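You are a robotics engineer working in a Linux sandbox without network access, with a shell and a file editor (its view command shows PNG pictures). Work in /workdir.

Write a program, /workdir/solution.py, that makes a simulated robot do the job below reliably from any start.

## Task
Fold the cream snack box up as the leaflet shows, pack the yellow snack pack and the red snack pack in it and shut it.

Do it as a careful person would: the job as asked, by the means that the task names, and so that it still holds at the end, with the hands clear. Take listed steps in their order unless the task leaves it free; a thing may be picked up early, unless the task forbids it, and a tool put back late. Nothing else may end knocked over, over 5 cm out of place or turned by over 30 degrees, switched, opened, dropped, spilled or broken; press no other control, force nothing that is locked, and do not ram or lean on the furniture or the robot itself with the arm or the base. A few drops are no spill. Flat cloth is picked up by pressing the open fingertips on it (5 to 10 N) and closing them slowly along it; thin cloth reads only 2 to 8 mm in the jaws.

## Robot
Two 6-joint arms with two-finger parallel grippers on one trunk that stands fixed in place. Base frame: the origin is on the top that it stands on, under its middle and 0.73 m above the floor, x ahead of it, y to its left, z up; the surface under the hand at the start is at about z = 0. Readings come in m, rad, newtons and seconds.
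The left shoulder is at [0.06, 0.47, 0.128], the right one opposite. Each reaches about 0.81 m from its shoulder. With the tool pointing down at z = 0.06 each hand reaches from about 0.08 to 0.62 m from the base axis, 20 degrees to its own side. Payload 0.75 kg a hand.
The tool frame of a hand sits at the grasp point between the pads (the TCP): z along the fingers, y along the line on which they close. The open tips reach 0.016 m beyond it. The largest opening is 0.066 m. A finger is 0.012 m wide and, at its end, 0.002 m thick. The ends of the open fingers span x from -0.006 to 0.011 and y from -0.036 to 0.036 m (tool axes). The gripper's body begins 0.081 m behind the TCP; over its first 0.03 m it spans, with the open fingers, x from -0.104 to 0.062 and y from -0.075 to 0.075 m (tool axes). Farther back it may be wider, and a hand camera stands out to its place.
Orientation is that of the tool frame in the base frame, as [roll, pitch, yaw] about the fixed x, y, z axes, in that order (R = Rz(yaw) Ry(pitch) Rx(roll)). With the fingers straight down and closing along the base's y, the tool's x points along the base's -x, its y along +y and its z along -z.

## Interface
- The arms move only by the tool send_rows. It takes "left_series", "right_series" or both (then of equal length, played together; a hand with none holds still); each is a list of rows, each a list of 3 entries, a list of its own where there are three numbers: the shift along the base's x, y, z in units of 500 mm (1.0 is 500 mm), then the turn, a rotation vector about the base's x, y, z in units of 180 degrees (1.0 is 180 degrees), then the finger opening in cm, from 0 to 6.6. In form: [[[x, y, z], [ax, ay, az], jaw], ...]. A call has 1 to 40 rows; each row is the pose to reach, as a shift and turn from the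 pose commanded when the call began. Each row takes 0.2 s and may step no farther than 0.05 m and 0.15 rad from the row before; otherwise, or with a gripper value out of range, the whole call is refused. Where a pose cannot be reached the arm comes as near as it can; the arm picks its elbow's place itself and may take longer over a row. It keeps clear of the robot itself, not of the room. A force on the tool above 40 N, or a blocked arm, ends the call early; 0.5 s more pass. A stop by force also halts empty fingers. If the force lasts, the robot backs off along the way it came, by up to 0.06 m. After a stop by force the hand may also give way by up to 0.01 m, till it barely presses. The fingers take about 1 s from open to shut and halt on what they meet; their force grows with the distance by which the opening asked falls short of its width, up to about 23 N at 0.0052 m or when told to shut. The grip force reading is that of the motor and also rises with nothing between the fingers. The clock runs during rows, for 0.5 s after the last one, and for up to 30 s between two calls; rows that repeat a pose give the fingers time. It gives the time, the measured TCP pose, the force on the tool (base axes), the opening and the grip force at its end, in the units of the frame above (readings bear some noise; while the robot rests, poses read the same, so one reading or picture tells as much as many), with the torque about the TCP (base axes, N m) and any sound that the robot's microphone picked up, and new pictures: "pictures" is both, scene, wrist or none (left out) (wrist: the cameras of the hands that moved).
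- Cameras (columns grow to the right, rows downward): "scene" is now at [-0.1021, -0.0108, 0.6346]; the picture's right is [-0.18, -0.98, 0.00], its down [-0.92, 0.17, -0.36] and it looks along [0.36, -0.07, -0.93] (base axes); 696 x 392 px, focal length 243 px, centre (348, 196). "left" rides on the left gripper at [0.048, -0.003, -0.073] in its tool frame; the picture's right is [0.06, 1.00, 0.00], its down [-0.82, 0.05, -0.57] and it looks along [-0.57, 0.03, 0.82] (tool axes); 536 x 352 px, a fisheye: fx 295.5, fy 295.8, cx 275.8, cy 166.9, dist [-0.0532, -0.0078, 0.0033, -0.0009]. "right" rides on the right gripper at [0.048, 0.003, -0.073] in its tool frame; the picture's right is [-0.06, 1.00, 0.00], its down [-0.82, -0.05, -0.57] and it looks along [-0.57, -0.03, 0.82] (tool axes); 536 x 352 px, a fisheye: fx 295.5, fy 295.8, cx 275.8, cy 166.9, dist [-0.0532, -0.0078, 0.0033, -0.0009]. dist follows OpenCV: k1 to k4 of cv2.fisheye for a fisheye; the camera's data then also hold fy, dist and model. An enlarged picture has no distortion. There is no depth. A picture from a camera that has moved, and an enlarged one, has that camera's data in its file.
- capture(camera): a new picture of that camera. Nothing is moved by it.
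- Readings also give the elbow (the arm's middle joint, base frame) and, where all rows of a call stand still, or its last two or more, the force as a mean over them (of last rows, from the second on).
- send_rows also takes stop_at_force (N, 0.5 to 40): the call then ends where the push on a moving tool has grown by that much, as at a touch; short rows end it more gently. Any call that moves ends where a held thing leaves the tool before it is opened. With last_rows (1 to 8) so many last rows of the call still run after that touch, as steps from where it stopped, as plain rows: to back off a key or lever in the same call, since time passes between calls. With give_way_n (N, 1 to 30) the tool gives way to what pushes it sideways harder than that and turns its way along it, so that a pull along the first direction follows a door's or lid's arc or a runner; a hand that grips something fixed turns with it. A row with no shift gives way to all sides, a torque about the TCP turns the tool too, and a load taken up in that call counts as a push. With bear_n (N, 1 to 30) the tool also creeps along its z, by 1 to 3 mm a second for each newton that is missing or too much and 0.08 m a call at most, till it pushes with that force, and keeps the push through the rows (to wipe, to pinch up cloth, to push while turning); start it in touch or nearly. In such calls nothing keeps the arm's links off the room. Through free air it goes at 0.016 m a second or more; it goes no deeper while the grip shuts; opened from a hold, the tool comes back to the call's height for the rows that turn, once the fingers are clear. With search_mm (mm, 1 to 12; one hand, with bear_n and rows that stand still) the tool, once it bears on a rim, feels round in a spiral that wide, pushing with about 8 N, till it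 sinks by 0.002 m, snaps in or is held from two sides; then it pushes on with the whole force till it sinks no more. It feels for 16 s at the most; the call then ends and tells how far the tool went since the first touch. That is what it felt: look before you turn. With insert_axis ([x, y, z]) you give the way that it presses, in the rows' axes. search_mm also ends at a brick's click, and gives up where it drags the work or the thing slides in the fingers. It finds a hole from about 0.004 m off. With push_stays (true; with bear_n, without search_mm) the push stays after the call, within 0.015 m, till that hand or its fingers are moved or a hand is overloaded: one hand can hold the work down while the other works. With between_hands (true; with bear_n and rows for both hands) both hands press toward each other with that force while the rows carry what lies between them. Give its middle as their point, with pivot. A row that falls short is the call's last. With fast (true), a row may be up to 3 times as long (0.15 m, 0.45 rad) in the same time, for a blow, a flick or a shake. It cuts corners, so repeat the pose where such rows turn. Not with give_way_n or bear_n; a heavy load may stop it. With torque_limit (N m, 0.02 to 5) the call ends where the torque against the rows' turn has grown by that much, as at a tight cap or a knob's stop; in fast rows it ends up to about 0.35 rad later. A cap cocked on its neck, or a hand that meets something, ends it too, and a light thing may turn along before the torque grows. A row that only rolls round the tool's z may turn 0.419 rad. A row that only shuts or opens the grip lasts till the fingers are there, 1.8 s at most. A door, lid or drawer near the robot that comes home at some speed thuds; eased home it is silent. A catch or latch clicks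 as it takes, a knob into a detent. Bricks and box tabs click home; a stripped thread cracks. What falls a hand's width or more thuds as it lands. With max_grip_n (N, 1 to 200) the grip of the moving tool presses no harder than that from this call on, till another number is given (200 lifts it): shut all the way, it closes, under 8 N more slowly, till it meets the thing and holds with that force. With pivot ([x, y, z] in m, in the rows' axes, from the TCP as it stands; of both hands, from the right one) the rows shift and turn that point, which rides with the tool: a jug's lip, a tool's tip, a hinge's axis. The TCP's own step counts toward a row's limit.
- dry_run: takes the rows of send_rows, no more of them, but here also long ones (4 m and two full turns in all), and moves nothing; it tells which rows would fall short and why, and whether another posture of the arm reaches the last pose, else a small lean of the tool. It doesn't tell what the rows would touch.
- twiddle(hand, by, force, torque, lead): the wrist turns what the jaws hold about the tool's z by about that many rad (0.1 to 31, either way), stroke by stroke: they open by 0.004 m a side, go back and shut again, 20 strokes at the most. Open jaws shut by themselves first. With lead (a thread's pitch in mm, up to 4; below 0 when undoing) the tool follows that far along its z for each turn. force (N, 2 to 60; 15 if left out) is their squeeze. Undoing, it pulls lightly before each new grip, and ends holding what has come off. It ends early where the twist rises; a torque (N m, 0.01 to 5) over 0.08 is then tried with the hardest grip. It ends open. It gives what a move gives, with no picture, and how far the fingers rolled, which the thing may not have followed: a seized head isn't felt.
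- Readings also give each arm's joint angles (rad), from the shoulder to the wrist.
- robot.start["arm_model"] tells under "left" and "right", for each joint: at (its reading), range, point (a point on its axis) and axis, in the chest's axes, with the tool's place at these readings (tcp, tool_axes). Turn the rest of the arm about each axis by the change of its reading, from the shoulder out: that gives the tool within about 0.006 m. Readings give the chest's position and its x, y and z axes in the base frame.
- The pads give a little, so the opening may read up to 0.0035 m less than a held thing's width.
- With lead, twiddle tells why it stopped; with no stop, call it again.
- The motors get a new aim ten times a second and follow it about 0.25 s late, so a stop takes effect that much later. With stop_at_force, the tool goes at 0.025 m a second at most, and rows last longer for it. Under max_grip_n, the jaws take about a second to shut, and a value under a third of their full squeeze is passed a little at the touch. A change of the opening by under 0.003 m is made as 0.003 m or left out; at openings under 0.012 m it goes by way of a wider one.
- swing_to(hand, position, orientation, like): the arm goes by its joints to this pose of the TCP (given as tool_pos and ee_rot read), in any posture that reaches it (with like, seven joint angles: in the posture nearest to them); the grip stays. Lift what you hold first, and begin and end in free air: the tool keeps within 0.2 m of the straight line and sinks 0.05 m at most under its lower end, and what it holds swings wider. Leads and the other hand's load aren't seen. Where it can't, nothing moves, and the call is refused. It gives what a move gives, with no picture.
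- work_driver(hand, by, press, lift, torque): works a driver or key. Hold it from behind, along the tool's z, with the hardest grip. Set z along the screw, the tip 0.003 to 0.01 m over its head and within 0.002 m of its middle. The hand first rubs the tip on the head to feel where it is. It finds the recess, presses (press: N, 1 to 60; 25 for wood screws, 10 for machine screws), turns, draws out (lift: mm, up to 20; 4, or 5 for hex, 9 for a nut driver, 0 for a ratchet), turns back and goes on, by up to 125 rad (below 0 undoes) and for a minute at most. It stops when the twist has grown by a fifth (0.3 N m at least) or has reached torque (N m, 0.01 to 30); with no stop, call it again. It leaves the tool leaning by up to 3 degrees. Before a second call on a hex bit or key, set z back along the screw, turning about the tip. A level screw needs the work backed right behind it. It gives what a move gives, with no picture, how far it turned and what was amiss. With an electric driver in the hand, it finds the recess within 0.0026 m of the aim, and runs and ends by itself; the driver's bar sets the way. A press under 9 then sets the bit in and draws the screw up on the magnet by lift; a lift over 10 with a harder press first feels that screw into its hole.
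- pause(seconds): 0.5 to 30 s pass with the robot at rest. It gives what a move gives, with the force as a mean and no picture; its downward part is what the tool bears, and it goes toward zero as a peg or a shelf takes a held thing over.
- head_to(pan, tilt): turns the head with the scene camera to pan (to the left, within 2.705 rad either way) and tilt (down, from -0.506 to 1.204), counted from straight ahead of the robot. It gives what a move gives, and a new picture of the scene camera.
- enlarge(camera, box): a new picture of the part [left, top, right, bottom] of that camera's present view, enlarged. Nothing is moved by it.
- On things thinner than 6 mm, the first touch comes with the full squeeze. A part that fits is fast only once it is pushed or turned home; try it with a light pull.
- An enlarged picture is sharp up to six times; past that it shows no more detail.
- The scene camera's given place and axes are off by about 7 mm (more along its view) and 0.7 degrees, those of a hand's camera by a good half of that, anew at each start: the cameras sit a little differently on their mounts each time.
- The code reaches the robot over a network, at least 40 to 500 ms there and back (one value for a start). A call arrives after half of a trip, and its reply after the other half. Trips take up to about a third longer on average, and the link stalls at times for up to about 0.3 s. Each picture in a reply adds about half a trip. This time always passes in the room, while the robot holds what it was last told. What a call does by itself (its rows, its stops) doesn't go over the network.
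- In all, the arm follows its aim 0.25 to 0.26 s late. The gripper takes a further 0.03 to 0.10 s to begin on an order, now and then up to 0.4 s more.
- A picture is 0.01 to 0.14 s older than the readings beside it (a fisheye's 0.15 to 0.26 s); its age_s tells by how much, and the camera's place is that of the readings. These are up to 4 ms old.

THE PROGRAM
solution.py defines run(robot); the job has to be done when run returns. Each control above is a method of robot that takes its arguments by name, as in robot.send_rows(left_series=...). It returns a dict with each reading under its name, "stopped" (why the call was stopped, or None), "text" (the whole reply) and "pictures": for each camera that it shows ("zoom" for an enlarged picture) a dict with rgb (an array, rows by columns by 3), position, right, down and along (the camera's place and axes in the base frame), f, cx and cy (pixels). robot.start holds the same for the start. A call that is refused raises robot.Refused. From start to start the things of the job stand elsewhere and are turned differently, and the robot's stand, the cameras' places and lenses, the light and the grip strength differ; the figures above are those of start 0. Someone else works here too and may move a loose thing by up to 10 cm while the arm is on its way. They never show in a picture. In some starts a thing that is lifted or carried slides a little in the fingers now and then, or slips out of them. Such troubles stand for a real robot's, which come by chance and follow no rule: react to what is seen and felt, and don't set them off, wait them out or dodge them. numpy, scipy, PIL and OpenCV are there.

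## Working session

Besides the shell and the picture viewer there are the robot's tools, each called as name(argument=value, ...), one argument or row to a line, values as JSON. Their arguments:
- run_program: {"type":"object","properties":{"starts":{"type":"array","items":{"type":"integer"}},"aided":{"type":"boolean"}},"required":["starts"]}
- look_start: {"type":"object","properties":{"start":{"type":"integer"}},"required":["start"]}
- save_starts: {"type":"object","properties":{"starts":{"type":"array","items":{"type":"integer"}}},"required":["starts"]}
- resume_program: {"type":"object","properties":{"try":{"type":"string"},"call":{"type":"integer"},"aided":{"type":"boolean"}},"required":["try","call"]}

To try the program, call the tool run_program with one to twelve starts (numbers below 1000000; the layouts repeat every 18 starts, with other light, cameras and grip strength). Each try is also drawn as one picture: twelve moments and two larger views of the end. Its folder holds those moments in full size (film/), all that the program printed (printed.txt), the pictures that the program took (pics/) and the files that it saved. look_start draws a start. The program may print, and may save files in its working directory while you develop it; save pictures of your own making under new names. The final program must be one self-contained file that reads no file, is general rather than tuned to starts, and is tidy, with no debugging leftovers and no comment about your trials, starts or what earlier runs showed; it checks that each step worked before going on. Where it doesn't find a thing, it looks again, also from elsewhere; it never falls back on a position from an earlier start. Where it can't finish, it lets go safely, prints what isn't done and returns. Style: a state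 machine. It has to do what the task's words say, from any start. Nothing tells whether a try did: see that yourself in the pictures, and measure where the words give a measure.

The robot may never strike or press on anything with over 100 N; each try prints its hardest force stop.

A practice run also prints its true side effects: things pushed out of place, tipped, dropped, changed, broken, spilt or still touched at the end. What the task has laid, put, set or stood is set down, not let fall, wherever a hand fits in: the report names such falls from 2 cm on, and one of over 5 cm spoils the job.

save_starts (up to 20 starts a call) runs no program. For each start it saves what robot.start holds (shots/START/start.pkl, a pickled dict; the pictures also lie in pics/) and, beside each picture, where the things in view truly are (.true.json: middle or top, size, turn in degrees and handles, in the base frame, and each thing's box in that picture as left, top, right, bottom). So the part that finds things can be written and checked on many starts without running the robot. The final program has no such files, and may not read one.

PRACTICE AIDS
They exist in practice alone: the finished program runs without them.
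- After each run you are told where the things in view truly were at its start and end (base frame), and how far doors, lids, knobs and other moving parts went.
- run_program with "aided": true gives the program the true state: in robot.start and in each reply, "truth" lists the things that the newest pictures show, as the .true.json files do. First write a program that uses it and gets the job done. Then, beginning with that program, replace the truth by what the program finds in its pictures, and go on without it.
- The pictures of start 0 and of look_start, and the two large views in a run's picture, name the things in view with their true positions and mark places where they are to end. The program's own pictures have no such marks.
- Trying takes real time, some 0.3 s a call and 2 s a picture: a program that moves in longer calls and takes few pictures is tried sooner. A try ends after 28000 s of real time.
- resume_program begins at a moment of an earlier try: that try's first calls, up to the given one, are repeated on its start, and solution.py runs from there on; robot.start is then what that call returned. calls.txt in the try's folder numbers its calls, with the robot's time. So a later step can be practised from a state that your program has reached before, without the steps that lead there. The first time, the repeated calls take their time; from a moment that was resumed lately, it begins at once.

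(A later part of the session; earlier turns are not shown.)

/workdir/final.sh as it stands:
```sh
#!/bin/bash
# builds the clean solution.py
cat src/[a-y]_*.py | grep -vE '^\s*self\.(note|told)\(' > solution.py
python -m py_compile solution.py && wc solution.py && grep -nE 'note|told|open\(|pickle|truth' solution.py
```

```bash
cd /workdir && cat src/a_geom.py src/h_lid.py src/i_shut.py
```

```text
"""Fold the cream snack box, pack the two snack packs in it and shut it.

One hand holds the box down while the other bends each crease past its place, so that it
springs back to it. The head camera tells where the box is and how far each panel stands.
Lengths are in metres and angles in degrees, but for joints and poses (radians).
"""
import collections
import contextlib
import copy
import functools
import itertools
import re

import cv2
import numpy as np
from scipy.optimize import least_squares
from scipy.spatial.transform import Rotation

MM = 0.001
X, Y, Z = np.eye(3)


class Retry(Exception):
    """A step went otherwise than planned: let go, look again and start it anew."""


class GiveUp(Exception):
    """The job cannot be finished."""


# ---------------------------------------------------------------- geometry

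def unit(v):
    v = np.asarray(v, float)
    return v / np.linalg.norm(v, axis=-1, keepdims=True)


def turn(axis, degrees):
    return Rotation.from_rotvec(unit(axis) * np.radians(degrees)).as_matrix()


def about(i, angle):
    """Rotation matrices about base axis i for an array of angles (rad)."""
    angle = np.asarray(angle, float)
    R = np.zeros(angle.shape + (3, 3))
    j, k = (i + 1) % 3, (i + 2) % 3
    R[..., i, i] = 1
    R[..., j, j] = R[..., k, k] = np.cos(angle)
    R[..., k, j] = np.sin(angle)
    R[..., j, k] = -np.sin(angle)
    return R


def frame(z, y):
    z = unit(z)
    y = unit(y - z * (y @ z))
    return np.column_stack([np.cross(y, z), y, z])


def rotvec(R):
    return Rotation.from_matrix(R).as_rotvec()


def matrix(v):
    return Rotation.from_rotvec(v).as_matrix()


def apply(R, v):
    return np.einsum('...ij,...j->...i', R, v)


def polygon(corners, spacing, closed=True):
    """Points along the sides of a polygon, and the tangents there."""
    corners = np.array(corners, float)
    sides = [(a, b, int(np.linalg.norm(b - a) / spacing)) for a, b in zip(corners, np.roll(corners, -1, 0))][:None if closed else -1]
    return (np.vstack([a + (b - a) * (np.arange(n)[:, None] + .5) / n for a, b, n in sides]),
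            np.vstack([np.tile(unit(b - a), (n, 1)) for a, b, n in sides]))


def wrap(angle):
    return (angle + np.pi) % (2 * np.pi) - np.pi


# ---------------------------------------------------------------- the box
# Card coordinates (mm) of the flat blank: x across, y towards the lid, z = 0 on the table.
# Each panel: parent, a point of its crease, its outward direction, its outline.

def half(points):
    return points + [(-x, y) for x, y in points[::-1]]


PANELS = {
    'floor': (None, (0, 0), (0, 1), half([(94, -86.6), (94, 86.6)])),
    'front wall': ('floor', (0, -86.6), (0, -1), half([(94, -86.6), (95.4, -91.6), (95.4, -137.6)])),
    'wall top': ('front wall', (0, -137.6), (0, -1), half([(91.1, -137.6), (91.1, -144.4)])),
    'inner wall': ('wall top', (0, -144.4), (0, -1), half(
        [(91.1, -144.4), (88.2, -191.8), (70.5, -191.8), (68.5, -194.8), (35.5, -194.8), (33.5, -191.8)])),
    'back wall': ('floor', (0, 86.6), (0, 1), half([(94, 86.6), (94, 137.6)])),
    'lid': ('back wall', (0, 137.6), (0, 1), half([(89.5, 137.6), (89.5, 300.8)])),
    'lid flap': ('lid', (0, 300.8), (0, 1), half([(84.5, 300.8), (73, 343.3)])),
}
SIDES = {'left': -1, 'right': 1}
for _name, _s in SIDES.items():
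    PANELS[f'{_name} side'] = ('floor', (94 * _s, 0), (_s, 0),
                               [(94 * _s, -83.3), (145 * _s, -83.3), (145 * _s, 83.3), (94 * _s, 83.3)])
    for _end, _e in (('front', -1), ('back', 1)):
        PANELS[f'{_name} {_end} ear'] = (f'{_name} side', (120 * _s, 83.3 * _e), (0, _e), [
            (x * _s, y * _e) for x, y in ((97, 83.3), (97, 141.7), (133, 141.7), (143, 122), (143, 83.3))])
    PANELS[f'{_name} lid wing'] = ('lid', (89.5 * _s, 219), (_s, 0), [(x * _s, y) for x, y in (
        (89.5, 144), (98, 145.5), (106, 150.5), (115, 159.5), (124, 173), (132.4, 191), (132.4, 278), (89.5, 294))])
SLOTS = [[(x * _s, y) for x, y in ((33.5, -81.5), (33.5, -76.8), (70.1, -76.8), (70.1, -81.5))] for _s in SIDES.values()]
FRAME, FRAME_LINE = half([(80.8, 145), (80.8, 292)]), 1.7 * MM  # printed on the lid's outer face
CREASES = list(PANELS)[1:]
FRONT = ['front wall', 'wall top', 'inner wall']
LID = ['back wall', 'lid', 'lid flap']
CARD = 3 * MM
LATCHED = dict(zip(FRONT, (89.5, 80., 99.3))) | {f'{side} {part}': 90. for side in SIDES for part in ('side', 'front ear')}
CLOSED = {'back wall': 88.5, 'lid flap': 88.} | {f'{side} {part}': 89. for side in SIDES for part in ('lid wing', 'back ear')}
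RIM_SPACING = 6


def family(name):
    return [name] + [n for child in PANELS if PANELS[child][0] == name for n in family(child)]


class Panel:
    """A panel in space. Its axes: along the crease, away from it, and out of its inner face."""

    def __init__(self, name, R, t):
        _, point, outward, outline = PANELS[name]
        point, outward = np.r_[point, 1.5] * MM, np.r_[outward, 0.]
        axes = np.column_stack([np.cross(outward, Z), outward, Z])
        self.origin, self.axes = R @ point + t, R @ axes
        self.along, self.out, self.inner = self.axes.T
        self.outline = (np.array(outline) * MM - point[:2]) @ axes[:2, :2]
        self.low, self.high = self.outline.min(0), self.outline.max(0)

    def at(self, along, out, inner=0.):
        return self.origin + self.axes @ [along, out, inner]


class Box:
    """The box's place on the table and the angle of each crease; arrays stand for many boxes at once."""

    def __init__(self, x, y, yaw, angles=None):
        self.centre, self.yaw, self.R = np.stack([x, y, 0 * x], -1), yaw, about(2, yaw)
        self.angles = {name: 0. for name in CREASES} | (angles or {})
        self._moves = {'floor': (self.R, self.centre)}

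    @staticmethod
    def of(state):
        return Box(*state.T[:3], dict(zip(CREASES, state.T[3:])))

    def state(self):
        return np.r_[self.centre[:2], self.yaw, [self.angles[name] for name in CREASES]]

    def bent(self, angles):
        return Box(*self.centre[:2], self.yaw, self.angles | angles)

    def placed(self, x, y, yaw):
        return Box(x, y, yaw, self.angles)

    def tipped(self, wall, angle):
        """The box with its tray tipped up about this wall's crease, while the wall stays as it lies."""
        box = self.bent({wall: self.angles[wall] + angle})
        (R, t), (Q, s) = self.move(wall), box.move(wall)
        box._moves = {'floor': (R @ Q.T @ self.R, t + R @ Q.T @ (self.centre - s))}
        return box

    def toward(self, goal, bow, t):
        """The box a part of the way to the goal's place, on a course that bows out by that much."""
        centre = self.centre + np.multiply.outer(t, goal.centre - self.centre) + np.multiply.outer(4 * t * (1 - t), bow)
        return self.placed(*centre.T[:2], self.yaw + wrap(goal.yaw - self.yaw) * t)

    def at(self, x, y, z=0.):
        """The point with these coordinates (mm) over the floor."""
        return self.centre + self.R @ [x, y, z] * MM

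    def bend(self, names):
        return sum(self.angles[name] for name in names)

    def move(self, name):
        """Rotation and shift that take the panel from the flat blank to its place."""
        if name not in self._moves:
            parent, point, outward, _ = PANELS[name]
            R, t = self.move(parent)
            point = np.r_[point, 1.5] * MM
            Q = about(0, np.radians(self.angles[name]) * outward[1]) if outward[1] \
                else about(1, -np.radians(self.angles[name]) * outward[0])
            self._moves[name] = R @ Q, t + apply(R, point - Q @ point)
        return self._moves[name]

    def moves(self):
        rotations, shifts = zip(*map(self.move, PANELS))
        return np.stack(rotations, -3), np.stack(shifts, -2)

    def __getitem__(self, name):
        return Panel(name, *self.move(name))

    def solids(self, names=PANELS):
        panels = [self[name] for name in names]
        return [(p.at(*(p.low + p.high) / 2), p.axes, np.r_[p.high - p.low, CARD] / 2) for p in panels]

    def corners(self, names=PANELS):
        panels = [self[name] for name in names]
        return np.vstack([p.origin + p.outline @ p.axes[:, :2].T for p in panels])

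    def rim(self):
        """Points along all edges of the card, the ways out of the card there, and its inner normals."""
        R, t = self.moves()
        R, t = R[..., RIM_PANEL, :, :], t[..., RIM_PANEL, :]
        return apply(R, RIM_AT) + t, apply(R, RIM_OUT), R[..., 2]


def latched(box):
    """Whether the inner wall's tabs are in their slots, which holds the front and the sides fast."""
    return box.angles['front wall'] > 82 and box.bend(FRONT) > 262


def closed(box):
    """Whether the lid is so far down that the wings and the flap are inside."""
    return box.bend(LID[:2]) > 165


def flattened(box):
    """The box with the walls that have hardly left the table laid flat, and what hangs on them."""
    flat = [wall for wall in CREASES if PANELS[wall][0] == 'floor' and box.angles[wall] < 3.5]
    return box.bent({name: 0. for wall in flat for name in family(wall) if abs(box.angles[name]) < 15})


def held_angles(box):
    """The angles that the box's own build keeps as they are."""
    return (LATCHED if latched(box) else {}) | (CLOSED if closed(box) else {})


def rim_points():
    """Rows of panel index, kind of edge, point and outward direction, round each panel, the floor's slots and the printed frame."""
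    for i, (name, (parent, point, outward, outline)) in enumerate(PANELS.items()):
        children = [(at, out) for above, at, out, _ in PANELS.values() if above == name]
        for corners in np.array([outline] if parent else SLOTS, float):
            sense = np.sign(cv2.contourArea(np.float32(corners), True)) * (1 if parent else -1)
            for a, b in zip(corners, np.roll(corners, -1, 0)):
                middle, out = (a + b) / 2, unit([b[1] - a[1], a[0] - b[0], 0]) * sense
                if all(abs((middle - at) @ way) > .1 for at, way in children):
                    crease = abs((middle - point) @ outward) < .1
                    n = int(np.linalg.norm(b - a) / RIM_SPACING + .3) // (1 + crease)
                    yield from ((i, 'crease' if crease else 'cut', np.r_[a + (b - a) * (k + .5) / n, 1.5] * MM, out) for k in range(n))
    for at, tangent in zip(*polygon([(x, y, 1.5) for x, y in FRAME], 1.5 * RIM_SPACING)):
        yield list(PANELS).index('lid'), 'print', at * MM, np.cross(tangent, Z)


RIM_PANEL, RIM_KIND, RIM_AT, RIM_OUT = map(np.array, zip(*rim_points()))
RIM_CUT, RIM_CREASE, RIM_PRINT = (RIM_KIND == kind for kind in ('cut', 'crease', 'print'))


# ---------------------------------------------------------------- arm kinematics
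# The pose of a hand is that of the point between its fingertips.

SHOULDER = {'left': np.array([.06, .47, .128]), 'right': np.array([.06, -.47, .128])}
UPPER_ARM, FOREARM, HAND, TIP = np.array([.05955, 0, .3]), .3, .216, .016
JOINT_STIFFNESS = np.array([110, 265, 227, 75, 120, 30.])


def links(side, q):
    """Elbow, wrist, fingertip point and tool axes for joint angles q (..., 6)."""
    R = about(2, q[..., 0]) @ about(1, q[..., 1])
    elbow = SHOULDER[side] + R @ UPPER_ARM
    R = R @ about(1, q[..., 2])
    wrist = elbow + R[..., 2] * FOREARM
    R = R @ about(2, q[..., 3]) @ about(1, q[..., 4]) @ about(2, q[..., 5])
    return elbow, wrist, wrist + R[..., 2] * HAND, R


def solve(side, p, R):
    """Joint angles, elbow up, for these poses; out of reach, the arm comes out straight."""
    w = p - R[..., 2] * HAND - SHOULDER[side]
    length, bend = np.linalg.norm(UPPER_ARM), np.arctan2(UPPER_ARM[0], UPPER_ARM[2])
    e = np.arccos(np.clip(((w * w).sum(-1) - length ** 2 - FOREARM ** 2) / (2 * length * FOREARM), -1, 1))
    waist = np.arctan2(w[..., 1], w[..., 0])
    shoulder = (np.arctan2(np.hypot(w[..., 0], w[..., 1]), w[..., 2]) - bend
                - np.arctan2(FOREARM * np.sin(e), length + FOREARM * np.cos(e)))
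    c, s, pitch = np.cos(waist)[..., None], np.sin(waist)[..., None], (shoulder + e + bend)[..., None]
    ahead, side = c * R[..., 0, :] + s * R[..., 1, :], c * R[..., 1, :] - s * R[..., 0, :]
    under, along = np.cos(pitch) * ahead - np.sin(pitch) * R[..., 2, :], np.sin(pitch) * ahead + np.cos(pitch) * R[..., 2, :]
    return np.stack([waist, shoulder, e + bend, np.arctan2(side[..., 2], under[..., 2]),
                     np.arccos(np.clip(along[..., 2], -1, 1)), np.arctan2(along[..., 1], -along[..., 0])], -1)


def spring(side, q, force):
    """By how much the joints give when the fingertips push with this force."""
    elbow, wrist, tip, R = links(side, q)
    pitch, roll = about(2, q[..., 0])[..., 1], unit(wrist - elbow)
    joints = ((Z, SHOULDER[side]), (pitch, SHOULDER[side]), (pitch, elbow), (roll, wrist),
              (apply(R, about(2, -q[..., 5])[..., 1]), wrist), (R[..., 2], wrist))
    return np.stack([(axis * np.cross(tip - at, force)).sum(-1) for axis, at in joints], -1) / JOINT_STIFFNESS


# ---------------------------------------------------------------- the lid's wings and flap

# The stages of a crimp: the wing's angle, the slant of the jaws to the lid, how far in the rear finger
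# bears (mm), how far it leans the lid, and the push along the lid (N).
CRIMP = ((0, 48, 20, 0, 0), (0, 48, 23, 5, 0), (0, 48, 34, 5, 1), (80, 52, 43, 5, 3), (90, 55, 50, 5, 5), (100, 55, 59, 5, 6),
         (112, 61, 58, 5, 3), (130, 71, 57, 5, 2), (150, 81, 55, 5, 2), (168, 86, 53, 5, 1), (95, 86, 51, 4, 0))


def endwise(outward, normal, end, tilts, best):
    """Orientations with the jaws on either face, pointing at a crease or tilted towards its end, and their costs."""
    ways = np.array(list(itertools.product((1, -1), tilts)), float)
    tools = [frame(-outward * np.cos(t) - end * np.sin(t), normal * flip) for flip, t in zip(ways[:, 0], np.radians(ways[:, 1]))]
    return np.array(tools), .01 * np.abs(np.abs(ways[:, 1]) - best)


class Twist(Step):
    """Take a wing or the flap between the fingers and turn it about its crease."""

    def __init__(self, world, name, angle):
        super().__init__(world)
        self.name, self.angle, panel, up = name, angle, self.box[name], self.box['lid'].out
        self.rest = rests_at(angle - 12) if angle > self.box.angles[name] else self.box.angles[name] * .8
        self.expected = {name: self.rest, 'back wall': self.box.angles['back wall'] * (.7 if name == 'lid flap' else 1)}
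        end, tilts, along = (panel.along, (-36, -18, 0, 18, 36), 0.) if name == 'lid flap' else (up, (35, 50, 62, 74), np.sign(panel.along @ up) * .04)
        keys = [Key(panel.at(along, .06) + up * .03 * (name != 'lid flap'), self.box)] + [
            Key(box[name].at(along, .016), box, R) for box, R in map(self.swung, np.linspace(self.box.angles[name], angle, 4))]
        self.roles = self.held(Role([(along, keys, *endwise(panel.out, panel.inner, end, tilts, 0))], .02, ['lid', name]),
                               (-50, 0, 50), (-50, 0, 40), weight=.05)
< truncated lines 326-346 >
....016)
        pusher.move([way(angle, .016) for angle in np.linspace(self.angle, self.rest, 8)] + [way(self.rest, .03), way(self.rest, .03, .06)])
        self.leave(pusher, hold.arm)


class Crimp(Step):
    """With one finger behind the lid, wedge a standing wing over with the other; then roll on and pinch."""

    def __init__(self, world, name, narrowest):
        super().__init__(world)
        self.name, self.narrowest, self.expected = name, narrowest, {name: 95}
        flat, up = self.box.bent({name: 0})[name], self.box['lid'].out
        strokes = [(along, [self.stages(along)[i][0] for i in (0, 1, 3, 5, 7, 9, 11, 12)], *endwise(-flat.inner, flat.out, up, (0, 20, 35, 50, 60), 30))
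                   for along in (0., np.sign(flat.along @ up) * .025)]
        self.roles = self.held(Role(strokes, OPEN, LID + [name], hover=0.), (-50, 0, 50), (-30, 20, 55), (0, 55), .2)

    def stages(self, along):
        """For the approach round the lid's side and for each stage: the key, the opening of the jaws and their push."""
        stages, name, now = [], self.name, self.box.angles[self.name]
        for angle, slant, reach, lean, push in CRIMP:
            slant -= np.clip(64 - now, 0, 10) * (angle < 90)
            box = self.box.bent({'back wall': self.box.angles['back wall'] + lean, 'lid': self.box.angles['lid'] + lean / 2})
            flat, bent = box.bent({name: 0})[name], box.bent({name: max(angle, now)})
            rotation = turn(flat.along, slant) @ box.move('lid')[0] @ self.box.move('lid')[0].T
            line, behind = turn(flat.along, slant) @ flat.out, flat.at(along, -reach * MM, -CARD / 2)
            width = OPEN if angle <= 100 else (bent[name].at(along, flat.high[1], -CARD / 2) - behind) @ line
            stages.append((Key(behind + line * width / 2, bent, rotation), width, -flat.out * push))
        first, flat = stages[0][0], self.box.bent({name: 0})[name]
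        return [(first._replace(p=first.p + flat.out * out - flat.inner * back), OPEN, np.zeros(3))
                for out, back in ((.055, .04), (0, .025))] + stages

    def play(self, lead, hold):
        pusher, holder = lead.arm, hold.arm
        clear, start, *ways, loose = (Way(key.p, key.turn @ lead.R, width if width == OPEN else max(width - 7 * MM, self.narrowest), force)
                               for key, width, force in self.stages(lead.label))
        self.take_up(hold, pusher, clear)
        pusher.move([start])
        for way in ways:
            self.rig.move({pusher: [way], holder: [Way(force=-Z * 25 - way.force * [1, 1, 0] * .8)]}, step=.004)
            self.note('crimp', pusher)
        self.rig.call('pause', seconds=4)
        self.rig.move({pusher: [loose], holder: [Way(force=-Z * HOLD_FORCE)]}, step=.005)
        self.note('crimp loose', pusher)
        pusher.move([ways[0], start, clear], step=.01)
        self.note('crimp clear', pusher)
        self.leave(holder)


# ---------------------------------------------------------------- packing and shutting

CARRY_HEIGHT, TUCK_WIDTH = .085, .043
PACK_RIM = np.array(list(itertools.product((-.5, .5), np.linspace(-.5, .5, 5), (-.5, .5)))) * PACK


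class Pack(Step):
    """Take a pack by its width and lay it lengthwise in the box, x mm from the middle."""

    def __init__(self, world, colour, xs):
        super().__init__(world)
        self.colour, self.xs, (centre, axes, _) = colour, xs, world.things[colour][0]
        least, strokes = np.degrees(wrap(2 * (self.box.yaw - np.arctan2(axes[1, 0], axes[0, 0]))) / 2), []
        tools, costs = astride(axes[:, 0], tilts=(-32, -18, 0, 18, 32), weight=.8)
        solids = self.box.solids(family('back wall')) + world.but('board', *COLOURS)

        def risk(label):
            at = np.array([key.p + PACK_RIM @ (key.turn @ axes).T for key in self.keys(centre, *label, 17)[1:-1]])
            return 3 * crowding(min(distance(at, solids).min(), from_robot(at).min())) + label[2] + abs(label[1]) / 900

        for x, angle in itertools.product(xs, (least, least - 180, least + 180)):
            cost, label = min((risk(label), label) for label in itertools.product([x], [angle], (0, .1, .2, .3)))
            strokes.append((label, self.keys(centre, *label, 8), tools, costs + cost))
        self.roles = Role(strokes, PACK[0], ['floor', 'left side', 'right side'], ['board', *COLOURS]),

    def cast(self, R=np.eye(3), t=np.zeros(3), bound=np.inf):
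        """The pack stays where it is while the box is shifted."""
        world = self.world.imagined(self.box.placed(*(R @ self.box.centre + t)[:2], self.box.yaw + rotvec(R)[2]))
        role, = Pack(world, self.colour, self.xs).roles
        cost, parts = cast(world, [role], bound=bound - role.least)
        return cost + role.least, parts

    def keys(self, centre, x, angle, detour, count):
        """From the grip up, across in a bow that leads away from the lid, and down."""
        grip, goal, bow = centre - Z * 2 * MM, self.box.at(x, 12, 12), -self.box.R @ Y * 2 * detour
        across = [Key((grip + (goal - grip) * t + bow * t * (1 - t)) * [1, 1, 0] + Z * CARRY_HEIGHT, self.box, turn(Z, angle * t))
                  for t in np.linspace(0, 1, count)]
        return [Key(grip, self.box), *across, Key(goal, self.box, turn(Z, angle))]

    def play(self, lead):
        (x, angle, detour), arm, (centre, axes, _) = lead.label, lead.arm, self.world.things[self.colour][0]
        label, ahead = label_of((centre, axes, PACK / 2)), lead.R[:, 0]
        over = centre + Z * .045
        self.reach({arm: Way(over + ahead * max((label - over) @ ahead - .008, 0), lead.R, OPEN)})
        arm.settle()
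        self.world.confirm()
        seen = read_label(self.world.hand_view(arm)[0], self.colour, label)
        if not seen:
            arm.go(arm.p + Z * .035)
            seen = read_label(self.world.hand_view(arm)[0], self.colour, label)
        turned = np.degrees(rotvec(seen[1] @ axes.T)[2]) if seen else 0
        if not seen or np.linalg.norm(seen[0] - centre) > .015 or abs(turned) > 10:
            self.world.things[self.colour] = [seen] if seen else self.world.things[self.colour]
            raise Retry(f'the {self.colour} snack pack is not where it was')
        self.note('seen %s %.1f' % ((seen[0] - centre) * 1e3, turned), arm)
        grip, *carried, laid = (Way(key.p, key.turn @ turn(Z, turned) @ lead.R) for key in self.keys(seen[0], x, angle - turned, detour, 9))
        arm.go(grip.p + Z * .025, grip.R)
        arm.settle(MM)
        arm.go(grip.p)
        arm.go(width=0., max_grip_n=14)
        if not self.holds(arm):
            raise Retry(f'the {self.colour} snack pack is not between the fingers')
        arm.bias = np.zeros(6)
        try:
            arm.move(carried, step=.03, carrying=True)
            arm.settle()
            self.world.confirm()
            self.note('over', arm)
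            self.lay(arm, laid)
        except Retry:
            if self.holds(arm):
                nearest = np.argmin([np.linalg.norm(way.p - arm.pose()[0]) for way in carried])
                arm.move(carried[nearest::-1], step=.03, carrying=True)
                self.lay(arm, grip)
            raise
        self.world.things[self.colour] = [(laid.p + Z * 2 * MM, turn(Z, angle) @ axes, PACK / 2)]
        self.leave(arm)

    @staticmethod
    def holds(arm):
        return abs(arm.opening() - PACK[0]) < 6 * MM

    @staticmethod
    def lay(arm, way):
        arm.move([Way(way.p + Z * 8 * MM), Way(way.p, force=-Z * 3)], carrying=True)
        arm.go(width=.062, force=np.zeros(3), max_grip_n=200)


class Shut(Step):
    """One hand lowers the lid and then backs the box; the other holds it first, and then tucks the flap in."""

    expected, sprung_open = dict(zip(LID, (88, 92, 87))), dict(zip(LID, (50, 45, 70)))

    def __init__(self, world):
        super().__init__(world)
        back = self.box.R @ Y
        self.boxes = self.through(LID[:2], np.maximum([(66, 30), (84, 39), (90, 49)], (0, self.box.angles['lid'])), 6)
        self.leans = [turn(self.box.R @ X, -np.interp(box.bend(LID[:2]), (60, 135), (56, 40))) for box in self.boxes]
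        slid = self.boxes[-1].bent({'lid': self.boxes[-1].angles['lid'] - 7})  # the box gives way once it isn't held
        self.slid, shut = (box.placed(*self.box.at(0, y)[:2], self.box.yaw) for box, y in ((slid, -16), (slid.bent(self.expected), -36)))
        pokers = np.array([turn(back, tilt) @ turn(Z, roll) @ frame(-Z, back) for tilt in (0, -20, 20) for roll in range(0, 360, 30)])
        keys = [Key(behind_face(box['lid'], 0, .085, finger(lean @ pokers[0])) - box['lid'].inner * .004, box, lean)
                for box, lean in zip(spread_over(self.boxes, 4), spread_over(self.leans, 4))]
        landing, tucks = ([key._replace(p=key.p + Z * .004) for key, *_ in stages] for stages in self.tucking(self.slid))
        keys = [keys[0]._replace(p=self.clear_behind(keys[0].p)), *keys,
                *(Key(self.slid.at(0, 100, 30), box, self.leans[-1]) for box in (tucks[2].box, shut))]
        pinches = []
        for side, sign in SIDES.items():
            tools, costs = astride(self.box.R @ X * sign, tilts=(-44, -32, 32, 44), weight=0)
            fit = (tools[:, 2, 0] > 0) & (tools[..., 2] @ back > 0)
            pinches.append((side, [Key(self.box.at(94 * sign, -38, 30), key.box) for key in keys[:5:2]], tools[fit], costs[fit]))
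        self.roles = (Role([(None, keys, pokers, np.repeat([0, .1, .1], 12))], 0., LID),
                      Role(pinches, .01, ['floor', 'left side', 'right side', 'left front ear', 'right front ear'] + FRONT,
                           meets=[(k, 0) for k in range(5)]),
                      Role([(None, [landing[0], landing[-2], tucks[0], tucks[2]], *astride(back, weight=.6))],
                           TUCK_WIDTH, LID[1:] + FRONT, meets=[(4, 0), (4, 1), (5, 1), (5, 3)]))

    def clear_behind(self, p):
        back = self.box.R @ Y
        return p + back * (((self.box.corners(family('lid')) - p) @ back).max() + .022)

    @staticmethod
    def straddle(box):
        """With the front finger on the flap and the rear one on the lid: how far out that one bears, and the turn of the hand."""
        low, lid = box['lid flap'].at(0, .025, -CARD / 2), box['lid']
        out, inner = (low - lid.at(0, 0, -CARD / 2)) @ lid.axes[:, 1:]
        out -= np.sqrt((TUCK_WIDTH - 1.5 * MM) ** 2 - inner ** 2)
        _, y, z = (lid.at(0, out, -CARD / 2) - low) @ box.R
        return out, turn(box.R @ X, np.degrees(np.arctan2(z, y)))

    @classmethod
    def tucking(cls, standing):
        """The stages by which a hand takes the lid over, astride the flap's crease, and those by which it tucks the flap in."""
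        def stage(lid, flap, width=TUCK_WIDTH, push=0):
            box = standing.bent(dict(zip(LID, (90, lid, flap))))
            out, lean = cls.straddle(box.bent({'lid': max(lid, 56)}))
            p = box['lid'].at(0, out, -CARD / 2) - lean @ box.R @ Y * (width - 1.5 * MM) / 2
            return Key(p, box, lean), width, box['lid flap'].inner * push - Z * min(push, 1.5)

        now = min(standing.angles['lid flap'], 80)
        landing = [stage(lid, now, OPEN) for lid in np.linspace(standing.angles['lid'] - 5, 56, 4)] + [stage(56, now), stage(62, now + 4)]
        tucks = [stage(68, 85, push=3), stage(70, 106, push=6), stage(81, 106, push=6)]
        box, lean = standing.bent(dict(zip(LID, (90, 82, 90)))), turn(standing.R @ X, 10)
        rear = box['lid'].at(0, cls.straddle(tucks[-1][0].box)[0] + .002, -CARD / 2)
        return landing, tucks + [(Key(rear - lean @ box.R @ Y * .032, box, lean), WIDE, -Z * 2)]

    def play(self, lead, pinch, tuck):
        pusher, holder, spot = lead.arm, pinch.arm, self.box.at(94 * SIDES[pinch.label], -38, 30)
        ways = [Way(behind_face(box['lid'], 0, .085, finger(lean @ lead.R)), lean @ lead.R, 0., box['lid'].inner * 3)
                for box, lean in zip(self.boxes, self.leans)]
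        start = Way(self.clear_behind(ways[0].p), ways[0].R, force=np.zeros(3))
        self.reach({holder: Way(spot, pinch.R, .03).raised(), pusher: start.raised()})
        self.world.confirm()
        holder.go(spot)
        holder.settle()
        holder.go(width=0.)
        holder.go(force=-Z * 8)
        try:
            pusher.move([start])
            pusher.move(ways, step=None)
            self.note('lowered', pusher)
            holder.move([Way(force=np.zeros(3)), Way(width=.02), Way(spot - pinch.R[:, 2] * .07)])
            self.tuck_in(pusher, tuck)
        except Retry:
            away = [Way(width=min(holder.opening() + .023, OPEN)), Way(holder.pose()[0] - holder.R[:, 2] * .07, force=np.zeros(3))]
            for arm, retreat in (pusher, [start]), (holder, away):
                with contextlib.suppress(Retry):
                    arm.move(retreat)
            raise
        finally:
            self.world.box = self.world.box.bent(self.sprung_open)
        self.leave(pusher, holder)

    def tuck_in(self, pusher, tuck):
        holder, world = tuck.arm, self.world

        def ways(guess, leeway):
            world.follow(guess, LID[1:])
            if np.linalg.norm(world.box.centre - guess.centre) > leeway or world.box.angles['lid'] < 30:
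                raise Retry('the box has slid away under the fingers')
            return [[Way(key.p, key.turn @ world.box.R @ self.box.R.T @ tuck.R, width, force) for key, width, force in stages]
                    for stages in self.tucking(world.box)]

        landing, _ = ways(self.slid, .04)
        self.reach({holder: Way(landing[0].p - landing[0].R[:, 2] * .06, landing[0].R, OPEN)})
        holder.settle(3 * MM)
        holder.move(landing, step=.008)
        self.note('astride', holder)
        _, tucks = ways(world.box.bent({'lid': 62, 'lid flap': world.box.angles['lid flap'] + 4}), .017)
        back, behind = world.box.R @ Y, behind_face(world.box['back wall'], 0, .03, finger(pusher.R))
        pusher.move([Way(pusher.p + Z * .012, force=np.zeros(3)), Way(behind + back * .025 + Z * .06), Way(behind + back * .02), Way(behind)])
        for i, way in enumerate(tucks):
            self.rig.move({holder: [way], pusher: [Way(force=-back * max(way.force @ back - 1.5, 0))]}, step=.005)
            if i in (1, 2):
                pusher.settle()
                holder.settle()
            self.note('tuck', holder)
        pusher.go(pusher.p + back * .015)


class PressShut(Step):
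    """Press down a lid whose flap is in."""

    expected, movable = Shut.expected, False

    def __init__(self, world):
        super().__init__(world)
        self.spot = self.box.at(0, -58, 54)
        self.roles = Role([(None, [Key(self.spot + Z * .025, self.box)], POKERS[0], 6 * POKERS[1])], 0., LID),

    def play(self, lead):
        self.reach({lead.arm: Way(self.spot, lead.R).raised()})
        self.world.confirm()
        lead.arm.move([Way(self.spot + Z * .035), Way(self.spot + Z * sole(finger(lead.R)), force=-Z * 4)], step=.006)
        self.leave(lead.arm)
```

```bash
cd /workdir && tail -18 /tmp/bash_jobs.1000/d3a9c2d96f23/stdout; grep -n -A3 "for lean in 10, 15" solution.py | head; cp -r src old/src_093; ./final.sh
```

```text
0 shifts 8 hard [] False 83s
1 shifts 6 hard ['Parl1.0'] False 77s
2 shifts 7 hard [] False 50s
3 shifts 9 hard [] False 77s
4 shifts 11 hard [] False 75s
5 shifts 9 hard [] False 91s
6 shifts 7 hard [] False 65s
7 shifts 6 hard [] False 51s
8 shifts 4 hard [] False 67s
9 shifts 8 hard [] False 70s
10 shifts 9 hard [] False 92s
11 shifts 8 hard [] False 70s
12 shifts 8 hard ['CrLWr2.5'] False 62s
13 shifts 11 hard ['Ralr1.1', 'CrRWr2.0'] False 72s
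14 shifts 7 hard [] False 124s
15 shifts 8 hard [] False 96s
16 shifts 8 hard [] False 52s
17 shifts 7 hard [] False 93s
1756:        for lean in 10, 15:
1757-            if self.rig.clicks == clicks:
1758-                pusher.go(pusher.pose()[0] + outward * 2 * MM, upright, force=-Z * 3)
1759-                pusher.go(pusher.pose()[0], force=-Z * 12)
  2445  16325 128283 solution.py
1291:        """Where the hand's camera truly is, told by the flat blank in its picture; None if it doesn't show."""
```

run_program(
  starts=[215,211,210,202,212,217],
)

```text
start 215: the program ran to its end; ended at 3111 s after 626 calls; force stops 0; side effects: order box is still touched; order box front is still touched; order box inner is still touched; picture: runs/093_start215/film.png
truly, at the start (base frame, m): cream snack box middle [0.115, -0.244, 0.002], turned 145.0 degrees; yellow snack pack middle [0.202, 0.132, 0.02], turned -35.0 degrees; cream snack box inside top [0.114, -0.245, 0.003], turned 145.0 degrees; red snack pack middle [0.281, 0.081, 0.02], turned -31.0 degrees; cream snack box inner wall middle [0.213, -0.105, 0.002], turned to -0.0 degrees (shut 90.0, open 0.0); small board middle [0.242, 0.107, 0.005], turned -33.0 degrees; cream snack box wall top middle [0.196, -0.128, 0.002], turned to -0.0 degrees (shut 90.0, open 0.0); cream snack box front wall middle [0.18, -0.152, 0.002], turned to -0.0 degrees (shut 90.0, open 0.0); box leaflet middle [0.489, -0.222, 0.133], turned -90.0 degrees; cream snack box left front ear middle [0.278, -0.221, 0.002], turned to -0.0 degrees (shut 90.0, open 0.0); cream snack box right front ear middle [0.082, -0.083, 0.002], turned to -0.0 degrees (shut 90.0, open 0.0); cream snack box left side middle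 [0.213, -0.313, 0.002], turned to 0.0 degrees (shut 90.0, open 0.0); cream snack box left back ear middle [0.148, -0.404, 0.002], turned to 0.0 degrees (shut 90.0, open 0.0); cream snack box right side middle [0.017, -0.175, 0.002], turned to 0.0 degrees (shut 90.0, open 0.0); cream snack box back wall middle [0.05, -0.335, 0.002], turned to -0.0 degrees (shut 90.0, open 0.0)
truly, at the end (base frame, m): cream snack box middle [0.391, 0.396, 0.297], turned -180.0 degrees; yellow snack pack middle [0.186, 0.179, 0.02], turned -50.0 degrees; red snack pack middle [0.248, 0.109, 0.02], turned -46.0 degrees; cream snack box inner wall middle [0.394, 0.467, 0.328], turned to 98.9 degrees (shut 90.0, open 0.0); cream snack box front wall middle [0.393, 0.485, 0.319], turned to 87.0 degrees (shut 90.0, open 0.0); cream snack box wall top middle [0.395, 0.484, 0.347], turned to 50.8 degrees (shut 90.0, open 0.0); cream snack box left front ear middle [0.458, 0.48, 0.314], turned to 89.4 degrees (shut 90.0, open 0.0); cream snack box right side middle [0.299, 0.397, 0.331], turned to 89.4 degrees (shut 90.0, open 0.0); cream snack box left side middle [0.487, 0.397, 0.314], turned to 89.4 degrees (shut 90.0, open 0.0); cream snack box right back ear middle [0.328, 0.317, 0.331], turned to 96.1 degrees (shut 90.0, open 0.0); cream snack box back wall middle [0.391, 0.284, 0.299], turned to -2.7 degrees (shut 90.0, open 0.0); cream snack box lid middle [0.391, 0.177, 0.296], turned to -2.0 degrees (shut 90.0, open 0.0); cream snack box right lid wing middle [0.282, 0.173, 0.305], turned to -0.0 degrees (shut 90.0, open 0.0); box leaflet middle [0.489, -0.222, 0.133], turned -90.0 degrees; cream snack box lid flap middle [0.391, 0.074, 0.291], turned to -0.1 degrees (shut 90.0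, open 0.0)
truly, parts that move: cream snack box inner wall turns from 90 (shut) to 0 (open) degrees: -0 at the start, -0 to 110.9 on the way, 98.9 at the end; cream snack box wall top turns from 90 (shut) to 0 (open) degrees: -0 at the start, -0.2 to 97.6 on the way, 50.8 at the end; cream snack box front wall turns from 90 (shut) to 0 (open) degrees: -0 at the start, -0.1 to 90.8 on the way, 87 at the end; cream snack box left front ear turns from 90 (shut) to 0 (open) degrees: -0 at the start, -48.1 to 148.4 on the way, 89.4 at the end; cream snack box right front ear turns from 90 (shut) to 0 (open) degrees: -0 at the start, -49.9 to 154.2 on the way, 89.4 at the end; cream snack box left side turns from 90 (shut) to 0 (open) degrees: 0 at the start, 0 to 151.7 on the way, 89.4 at the end; cream snack box left back ear turns from 90 (shut) to 0 (open) degrees: 0 at the start, -48.1 to 150.7 on the way, 88.8 at the end; cream snack box right side turns from 90 (shut) to 0 (open) degrees: 0 at the start, 0 to 151.8 on the way, 89.4 at the end
While finding the box and the snack packs: stopped in row 20 (left hand): the arm was blocked; the commanded pose is now the measured one
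While rolling the front wall in: the box is not to be made out
While rolling the front wall in: the box is not to be made out
While rolling the front wall in: the box is not to be made out
While rolling the front wall in: the box is not to be made out
While rolling the front wall in: the box is not to be made out
While rolling the front wall in: the box is not to be made out
While rolling the front wall in: the box is not to be made out
While rolling the front wall in: the box is not to be made out
While rolling the front wall in: the box is not to be made out
While rolling the front wall in: the box is not to be made out
While rolling the front wall in: the box is not to be made out
While rolling the front wall in: the box is not to be made out
While rolling the front wall in: the box is not to be made out
While rolling the front wall in: the box is not to be made out
While rolling the front wall in: the box is not to be made out
While rolling the front wall in: the box is not to be made out
While rolling the front wall in: the box is not to be made out
While rolling the front wall in: the box is not to be made out
Stopped, as it went wrong too often. Not done: rolling the front wall in; raising the back wall; folding the wings in; folding the flap in; packing the snack packs; shutting the lid; seeing that the lid stays shut

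start 211: the program ran to its end; ended at 2003 s after 868 calls; force stops 0; side effects: none; picture: runs/093_start211/film.png
truly, at the start (base frame, m): cream snack box middle [0.095, -0.253, 0.002], turned -168.0 degrees; yellow snack pack middle [0.159, 0.133, 0.02], turned 54.0 degrees; cream snack box inside top [0.095, -0.255, 0.003], turned -168.0 degrees; red snack pack middle [0.211, 0.211, 0.02], turned 58.0 degrees; box leaflet middle [0.381, -0.262, 0.133], turned -90.0 degrees; cream snack box left lid wing middle [0.247, -0.449, 0.002], turned to 0.0 degrees (shut 90.0, open 0.0); cream snack box left back ear middle [0.234, -0.338, 0.002], turned to 0.0 degrees (shut 90.0, open 0.0); cream snack box lid middle [0.139, -0.468, 0.002], turned to 0.0 degrees (shut 90.0, open 0.0); cream snack box lid flap middle [0.16, -0.568, 0.002], turned to 0.0 degrees (shut 90.0, open 0.0); cream snack box back wall middle [0.117, -0.363, 0.002], turned to -0.0 degrees (shut 90.0, open 0.0); cream snack box left side middle [0.212, -0.229, 0.002], turned to 0.0 degrees (shut 90.0, open 0.0); small board middle [0.185, 0.172, 0.005], turned 56.0 degrees
truly, at the end (base frame, m): cream snack box middle [0.157, -0.137, 0.002], turned 110.0 degrees; yellow snack pack middle [0.134, -0.107, 0.014], turned -69.0 degrees; cream snack box inside top [0.155, -0.138, 0.003], turned 110.0 degrees; red snack pack middle [0.16, -0.177, 0.014], turned -69.0 degrees; box leaflet middle [0.384, -0.265, 0.133], turned -91.0 degrees; cream snack box left side middle [0.188, -0.226, 0.027], turned to 90.1 degrees (shut 90.0, open 0.0); cream snack box left lid wing middle [0.183, -0.222, 0.031], turned to 93.2 degrees (shut 90.0, open 0.0)
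truly, parts that move: cream snack box left lid wing turns from 90 (shut) to 0 (open) degrees: 0 at the start, 0 to 159.6 on the way, 93.2 at the end; cream snack box left back ear turns from 90 (shut) to 0 (open) degrees: 0 at the start, -70.4 to 150.9 on the way, 89.6 at the end; cream snack box lid turns from 90 (shut) to 0 (open) degrees: 0 at the start, -3.3 to 93.3 on the way, 93.3 at the end; cream snack box lid flap turns from 90 (shut) to 0 (open) degrees: 0 at the start, -0.6 to 117.7 on the way, 86.4 at the end; cream snack box back wall turns from 90 (shut) to 0 (open) degrees: -0 at the start, -2.1 to 90.5 on the way, 87.6 at the end; cream snack box left side turns from 90 (shut) to 0 (open) degrees: 0 at the start, 0 to 158.6 on the way, 90.1 at the end; cream snack box left front ear turns from 90 (shut) to 0 (open) degrees: -0 at the start, -70.5 to 150.1 on the way, 89.6 at the end; cream snack box inner wall turns from 90 (shut) to 0 (open) degrees: -0 at the start, -0.1 to 112.5 on the way, 95.7 at the end
While raising the back wall: a pose was out of reach
The box is folded, packed and shut.

start 210: the program ran to its end; ended at 2969 s after 595 calls; force stops 0; side effects: none; picture: runs/093_start210/film.png
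truly, at the start (base frame, m): cream snack box middle [0.108, -0.27, 0.002], turned 169.0 degrees; yellow snack pack middle [0.013, 0.21, 0.02], turned -38.0 degrees; cream snack box inside top [0.107, -0.272, 0.003], turned 169.0 degrees; red snack pack middle [0.089, 0.155, 0.02], turned -34.0 degrees; box leaflet middle [0.402, -0.247, 0.133], turned -89.0 degrees; cream snack box left back ear middle [0.203, -0.403, 0.002], turned to 0.0 degrees (shut 90.0, open 0.0); cream snack box left lid wing middle [0.171, -0.51, 0.002], turned to 0.0 degrees (shut 90.0, open 0.0); cream snack box left side middle [0.225, -0.294, 0.002], turned to 0.0 degrees (shut 90.0, open 0.0); cream snack box back wall middle [0.086, -0.38, 0.002], turned to -0.0 degrees (shut 90.0, open 0.0); cream snack box lid middle [0.065, -0.485, 0.002], turned to 0.0 degrees (shut 90.0, open 0.0)
truly, at the end (base frame, m): cream snack box middle [0.299, 0.104, 0.002], turned 118.0 degrees; yellow snack pack middle [0.013, 0.21, 0.02], turned -38.0 degrees; cream snack box inside top [0.297, 0.104, 0.003], turned 118.0 degrees; red snack pack middle [0.089, 0.155, 0.02], turned -34.0 degrees; box leaflet middle [0.402, -0.247, 0.133], turned -89.0 degrees; cream snack box right front ear middle [0.342, 0.201, 0.027], turned to 89.6 degrees (shut 90.0, open 0.0); cream snack box wall top middle [0.372, 0.143, 0.053], turned to 79.5 degrees (shut 90.0, open 0.0); cream snack box right side middle [0.255, 0.187, 0.027], turned to 89.9 degrees (shut 90.0, open 0.0); cream snack box front wall middle [0.375, 0.145, 0.027], turned to 89.5 degrees (shut 90.0, open 0.0); cream snack box inner wall middle [0.369, 0.142, 0.029], turned to 99.6 degrees (shut 90.0, open 0.0)
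truly, parts that move: cream snack box left back ear turns from 90 (shut) to 0 (open) degrees: 0 at the start, -51.3 to 150 on the way, 87.2 at the end; cream snack box left lid wing turns from 90 (shut) to 0 (open) degrees: 0 at the start, 0 to 0.3 on the way, 0.3 at the end; cream snack box left side turns from 90 (shut) to 0 (open) degrees: 0 at the start, 0 to 152.7 on the way, 90.5 at the end; cream snack box back wall turns from 90 (shut) to 0 (open) degrees: -0 at the start, -1.9 to 90.5 on the way, 43.6 at the end; cream snack box lid turns from 90 (shut) to 0 (open) degrees: 0 at the start, -1.3 to 46.2 on the way, 21.4 at the end; cream snack box left front ear turns from 90 (shut) to 0 (open) degrees: -0 at the start, -51.3 to 153.9 on the way, 89.6 at the end; cream snack box inner wall turns from 90 (shut) to 0 (open) degrees: -0 at the start, -0 to 110.9 on the way, 99.6 at the end; cream snack box wall top turns from 90 (shut) to 0 (open) degrees: -0 at the start, -0.1 to 97.4 on the way, 79.5 at the end
While folding the wings in: the box is not to be made out
While folding the wings in: the box is not to be made out
While folding the wings in: the box is not to be made out
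While folding the wings in: the box is not to be made out
While folding the wings in: the box is not to be made out
While folding the wings in: the box is not to be made out
While folding the wings in: the box is not to be made out
While folding the wings in: the box is not to be made out
While folding the wings in: the box is not to be made out
While folding the wings in: the box is not to be made out
While folding the wings in: the box is not to be made out
While folding the wings in: the box is not to be made out
While folding the wings in: the box is not to be made out
While folding the wings in: the box is not to be made out
While folding the wings in: the box is not to be made out
While folding the wings in: the box is not to be made out
While folding the wings in: the box is not to be made out
While folding the wings in: the box is not to be made out
While folding the wings in: the box is not to be made out
While folding the wings in: the box is not to be made out
While folding the wings in: the box is not to be made out
While folding the wings in: the box is not to be made out
Stopped, as it went wrong too often. Not done: folding the wings in; folding the flap in; packing the snack packs; shutting the lid; seeing that the lid stays shut

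start 202: the program ran to its end; ended at 1871 s after 757 calls; force stops 0; side effects: none; picture: runs/093_start202/film.png
truly, at the start (base frame, m): cream snack box middle [0.031, -0.185, 0.002], turned 145.0 degrees; yellow snack pack middle [0.014, 0.284, 0.02], turned -63.0 degrees; cream snack box inside top [0.03, -0.187, 0.003], turned 145.0 degrees; red snack pack middle [0.06, 0.202, 0.02], turned -59.0 degrees; box leaflet middle [0.409, -0.081, 0.133], turned -87.0 degrees; cream snack box left front ear middle [0.194, -0.163, 0.002], turned to -0.0 degrees (shut 90.0, open 0.0); cream snack box left side middle [0.129, -0.255, 0.002], turned to -0.0 degrees (shut 90.0, open 0.0); cream snack box left back ear middle [0.065, -0.346, 0.002], turned to 0.0 degrees (shut 90.0, open 0.0)
truly, at the end (base frame, m): cream snack box middle [0.155, 0.055, 0.002], turned -176.0 degrees; cream snack box inside top [0.155, 0.053, 0.003], turned -176.0 degrees; red snack pack middle [0.119, 0.045, 0.014], turned 2.0 degrees
truly, parts that move: cream snack box left front ear turns from 90 (shut) to 0 (open) degrees: -0 at the start, -48.1 to 157.9 on the way, 89.6 at the end; cream snack box left side turns from 90 (shut) to 0 (open) degrees: -0 at the start, -0 to 151.6 on the way, 91.2 at the end; cream snack box left back ear turns from 90 (shut) to 0 (open) degrees: 0 at the start, -48 to 149.1 on the way, 89.6 at the end; cream snack box inner wall turns from 90 (shut) to 0 (open) degrees: -0 at the start, -0 to 111.3 on the way, 92.2 at the end; cream snack box wall top turns from 90 (shut) to 0 (open) degrees: -0 at the start, -0.1 to 97.7 on the way, 87 at the end; cream snack box front wall turns from 90 (shut) to 0 (open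) degrees: -0 at the start, -0.1 to 90.6 on the way, 89.4 at the end; cream snack box right side turns from 90 (shut) to 0 (open) degrees: 0 at the start, 0 to 151.2 on the way, 90.2 at the end; cream snack box back wall turns from 90 (shut) to 0 (open) degrees: -0 at the start, -2.1 to 90.5 on the way, 87.5 at the end
The box is folded, packed and shut.

start 212: the program ran to its end; ended at 2075 s after 831 calls; force stops 0; side effects: none; picture: runs/093_start212/film.png
truly, at the start (base frame, m): cream snack box middle [0.188, 0.069, 0.002], turned -7.0 degrees; yellow snack pack middle [0.157, -0.205, 0.02], turned -82.0 degrees; cream snack box inside top [0.188, 0.071, 0.003], turned -7.0 degrees; red snack pack middle [0.174, -0.298, 0.02], turned -78.0 degrees; cream snack box right side middle [0.307, 0.054, 0.002], turned to 0.0 degrees (shut 90.0, open 0.0); cream snack box right back ear middle [0.32, 0.165, 0.002], turned to 0.0 degrees (shut 90.0, open 0.0); cream snack box right front ear middle [0.292, -0.058, 0.002], turned to -0.0 degrees (shut 90.0, open 0.0); cream snack box back wall middle [0.202, 0.18, 0.002], turned to -0.0 degrees (shut 90.0, open 0.0); cream snack box front wall middle [0.174, -0.042, 0.002], turned to -0.0 degrees (shut 90.0, open 0.0); cream snack box wall top middle [0.17, -0.071, 0.002], turned to -0.0 degrees (shut 90.0, open 0.0); cream snack box right lid wing middle [0.324, 0.276, 0.002], turned to 0.0 degrees (shut 90.0, open 0.0); cream snack box inner wall middle [0.167, -0.099, 0.002], turned to -0.0 degrees (shut 90.0, open 0.0); small board middle [0.165, -0.252, 0.005], turned -80.0 degrees; cream snack box lid middle [0.215, 0.287, 0.002], turned to -0.0 degrees (shut 90.0, open 0.0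); cream snack box left side middle [0.069, 0.084, 0.002], turned to 0.0 degrees (shut 90.0, open 0.0); cream snack box left back ear middle [0.083, 0.195, 0.002], turned to 0.0 degrees (shut 90.0, open 0.0)
truly, at the end (base frame, m): cream snack box middle [0.128, 0.128, 0.002], turned -135.0 degrees; yellow snack pack middle [0.109, 0.094, 0.014], turned -137.0 degrees; cream snack box inside top [0.129, 0.127, 0.003], turned -135.0 degrees; red snack pack middle [0.159, 0.144, 0.014], turned -139.0 degrees; small board middle [0.165, -0.252, 0.005], turned -80.0 degrees; cream snack box left side middle [0.194, 0.194, 0.027], turned to 90.3 degrees (shut 90.0, open 0.0); cream snack box left lid wing middle [0.194, 0.188, 0.031], turned to 92.5 degrees (shut 90.0, open 0.0)
truly, parts that move: cream snack box right side turns from 90 (shut) to 0 (open) degrees: 0 at the start, 0 to 147.3 on the way, 89.8 at the end; cream snack box right back ear turns from 90 (shut) to 0 (open) degrees: 0 at the start, -30.1 to 148.5 on the way, 89.4 at the end; cream snack box right front ear turns from 90 (shut) to 0 (open) degrees: -0 at the start, -30.1 to 160.1 on the way, 89.6 at the end; cream snack box back wall turns from 90 (shut) to 0 (open) degrees: -0 at the start, -2.3 to 90.5 on the way, 87.6 at the end; cream snack box front wall turns from 90 (shut) to 0 (open) degrees: -0 at the start, -0.1 to 90.6 on the way, 89.5 at the end; cream snack box wall top turns from 90 (shut) to 0 (open) degrees: -0 at the start, -0 to 97 on the way, 94.7 at the end; cream snack box right lid wing turns from 90 (shut) to 0 (open) degrees: 0 at the start, -0.9 to 157.1 on the way, 88.9 at the end; cream snack box inner wall turns from 90 (shut) to 0 (open) degrees: -0 at the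 start, -0 to 118.9 on the way, 84.4 at the end
The box is folded, packed and shut.

start 217: the program ran to its end; ended at 1741 s after 681 calls; force stops 0; side effects: none; picture: runs/093_start217/film.png
truly, at the start (base frame, m): cream snack box middle [0.104, -0.173, 0.002], turned 162.0 degrees; yellow snack pack middle [0.176, 0.221, 0.02], turned 107.0 degrees; cream snack box inside top [0.104, -0.174, 0.003], turned 162.0 degrees; red snack pack middle [0.145, 0.31, 0.02], turned 111.0 degrees; box leaflet middle [0.481, -0.107, 0.133], turned -100.0 degrees; cream snack box left front ear middle [0.253, -0.102, 0.002], turned to -0.0 degrees (shut 90.0, open 0.0); cream snack box left side middle [0.218, -0.209, 0.002], turned to 0.0 degrees (shut 90.0, open 0.0); cream snack box front wall middle [0.139, -0.066, 0.002], turned to -0.0 degrees (shut 90.0, open 0.0); cream snack box wall top middle [0.148, -0.038, 0.002], turned to -0.0 degrees (shut 90.0, open 0.0); cream snack box inner wall middle [0.157, -0.011, 0.002], turned to -0.0 degrees (shut 90.0, open 0.0); small board middle [0.161, 0.266, 0.005], turned 109.0 degrees; cream snack box left back ear middle [0.184, -0.316, 0.002], turned to 0.0 degrees (shut 90.0, open 0.0); cream snack box back wall middle [0.07, -0.279, 0.002], turned to -0.0 degrees (shut 90.0, open 0.0); cream snack box right front ear middle [0.025, -0.029, 0.002], turned to -0.0 degrees (shut 90.0, open 0.0); cream snack box right side middle [-0.009, -0.136, 0.002], turned to 0.0 degrees (shut 90.0, open 0.0); cream snack box left lid wing middle [0.14, -0.418, 0.002], turned to 0.0 degrees (shut 90.0, open 0.0)
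truly, at the end (base frame, m): cream snack box middle [0.159, -0.14, 0.002], turned -34.0 degrees; yellow snack pack middle [0.136, -0.109, 0.014], turned 145.0 degrees; cream snack box inside top [0.16, -0.139, 0.003], turned -34.0 degrees; red snack pack middle [0.196, -0.148, 0.014], turned -34.0 degrees; cream snack box right side middle [0.237, -0.193, 0.027], turned to 90.2 degrees (shut 90.0, open 0.0); cream snack box right front ear middle [0.166, -0.246, 0.027], turned to 89.6 degrees (shut 90.0, open 0.0); cream snack box right lid wing middle [0.235, -0.187, 0.032], turned to 91.5 degrees (shut 90.0, open 0.0); small board middle [0.161, 0.266, 0.005], turned 109.0 degrees; box leaflet middle [0.481, -0.107, 0.133], turned -100.0 degrees
truly, parts that move: cream snack box left front ear turns from 90 (shut) to 0 (open) degrees: -0 at the start, -31 to 150.4 on the way, 89.6 at the end; cream snack box left side turns from 90 (shut) to 0 (open) degrees: 0 at the start, 0 to 147.5 on the way, 90.8 at the end; cream snack box front wall turns from 90 (shut) to 0 (open) degrees: -0 at the start, -0.1 to 90.6 on the way, 89.5 at the end; cream snack box wall top turns from 90 (shut) to 0 (open) degrees: -0 at the start, -0 to 98.1 on the way, 94.8 at the end; cream snack box inner wall turns from 90 (shut) to 0 (open) degrees: -0 at the start, -0 to 110.8 on the way, 84.4 at the end; cream snack box left back ear turns from 90 (shut) to 0 (open) degrees: 0 at the start, -31 to 146.6 on the way, 89.5 at the end; cream snack box back wall turns from 90 (shut) to 0 (open) degrees: -0 at the start, -2 to 90.5 on the way, 87.6 at the end; cream snack box right front ear turns from 90 (shut) to 0 (open) degrees: -0 at the start, -56.9 to 153.6 on the way, 89.6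 at the end
While rolling the front wall in: stopped in row 10 (right hand): the held thing left the tool; the commanded pose is now the measured one
The box is folded, packed and shut.
```

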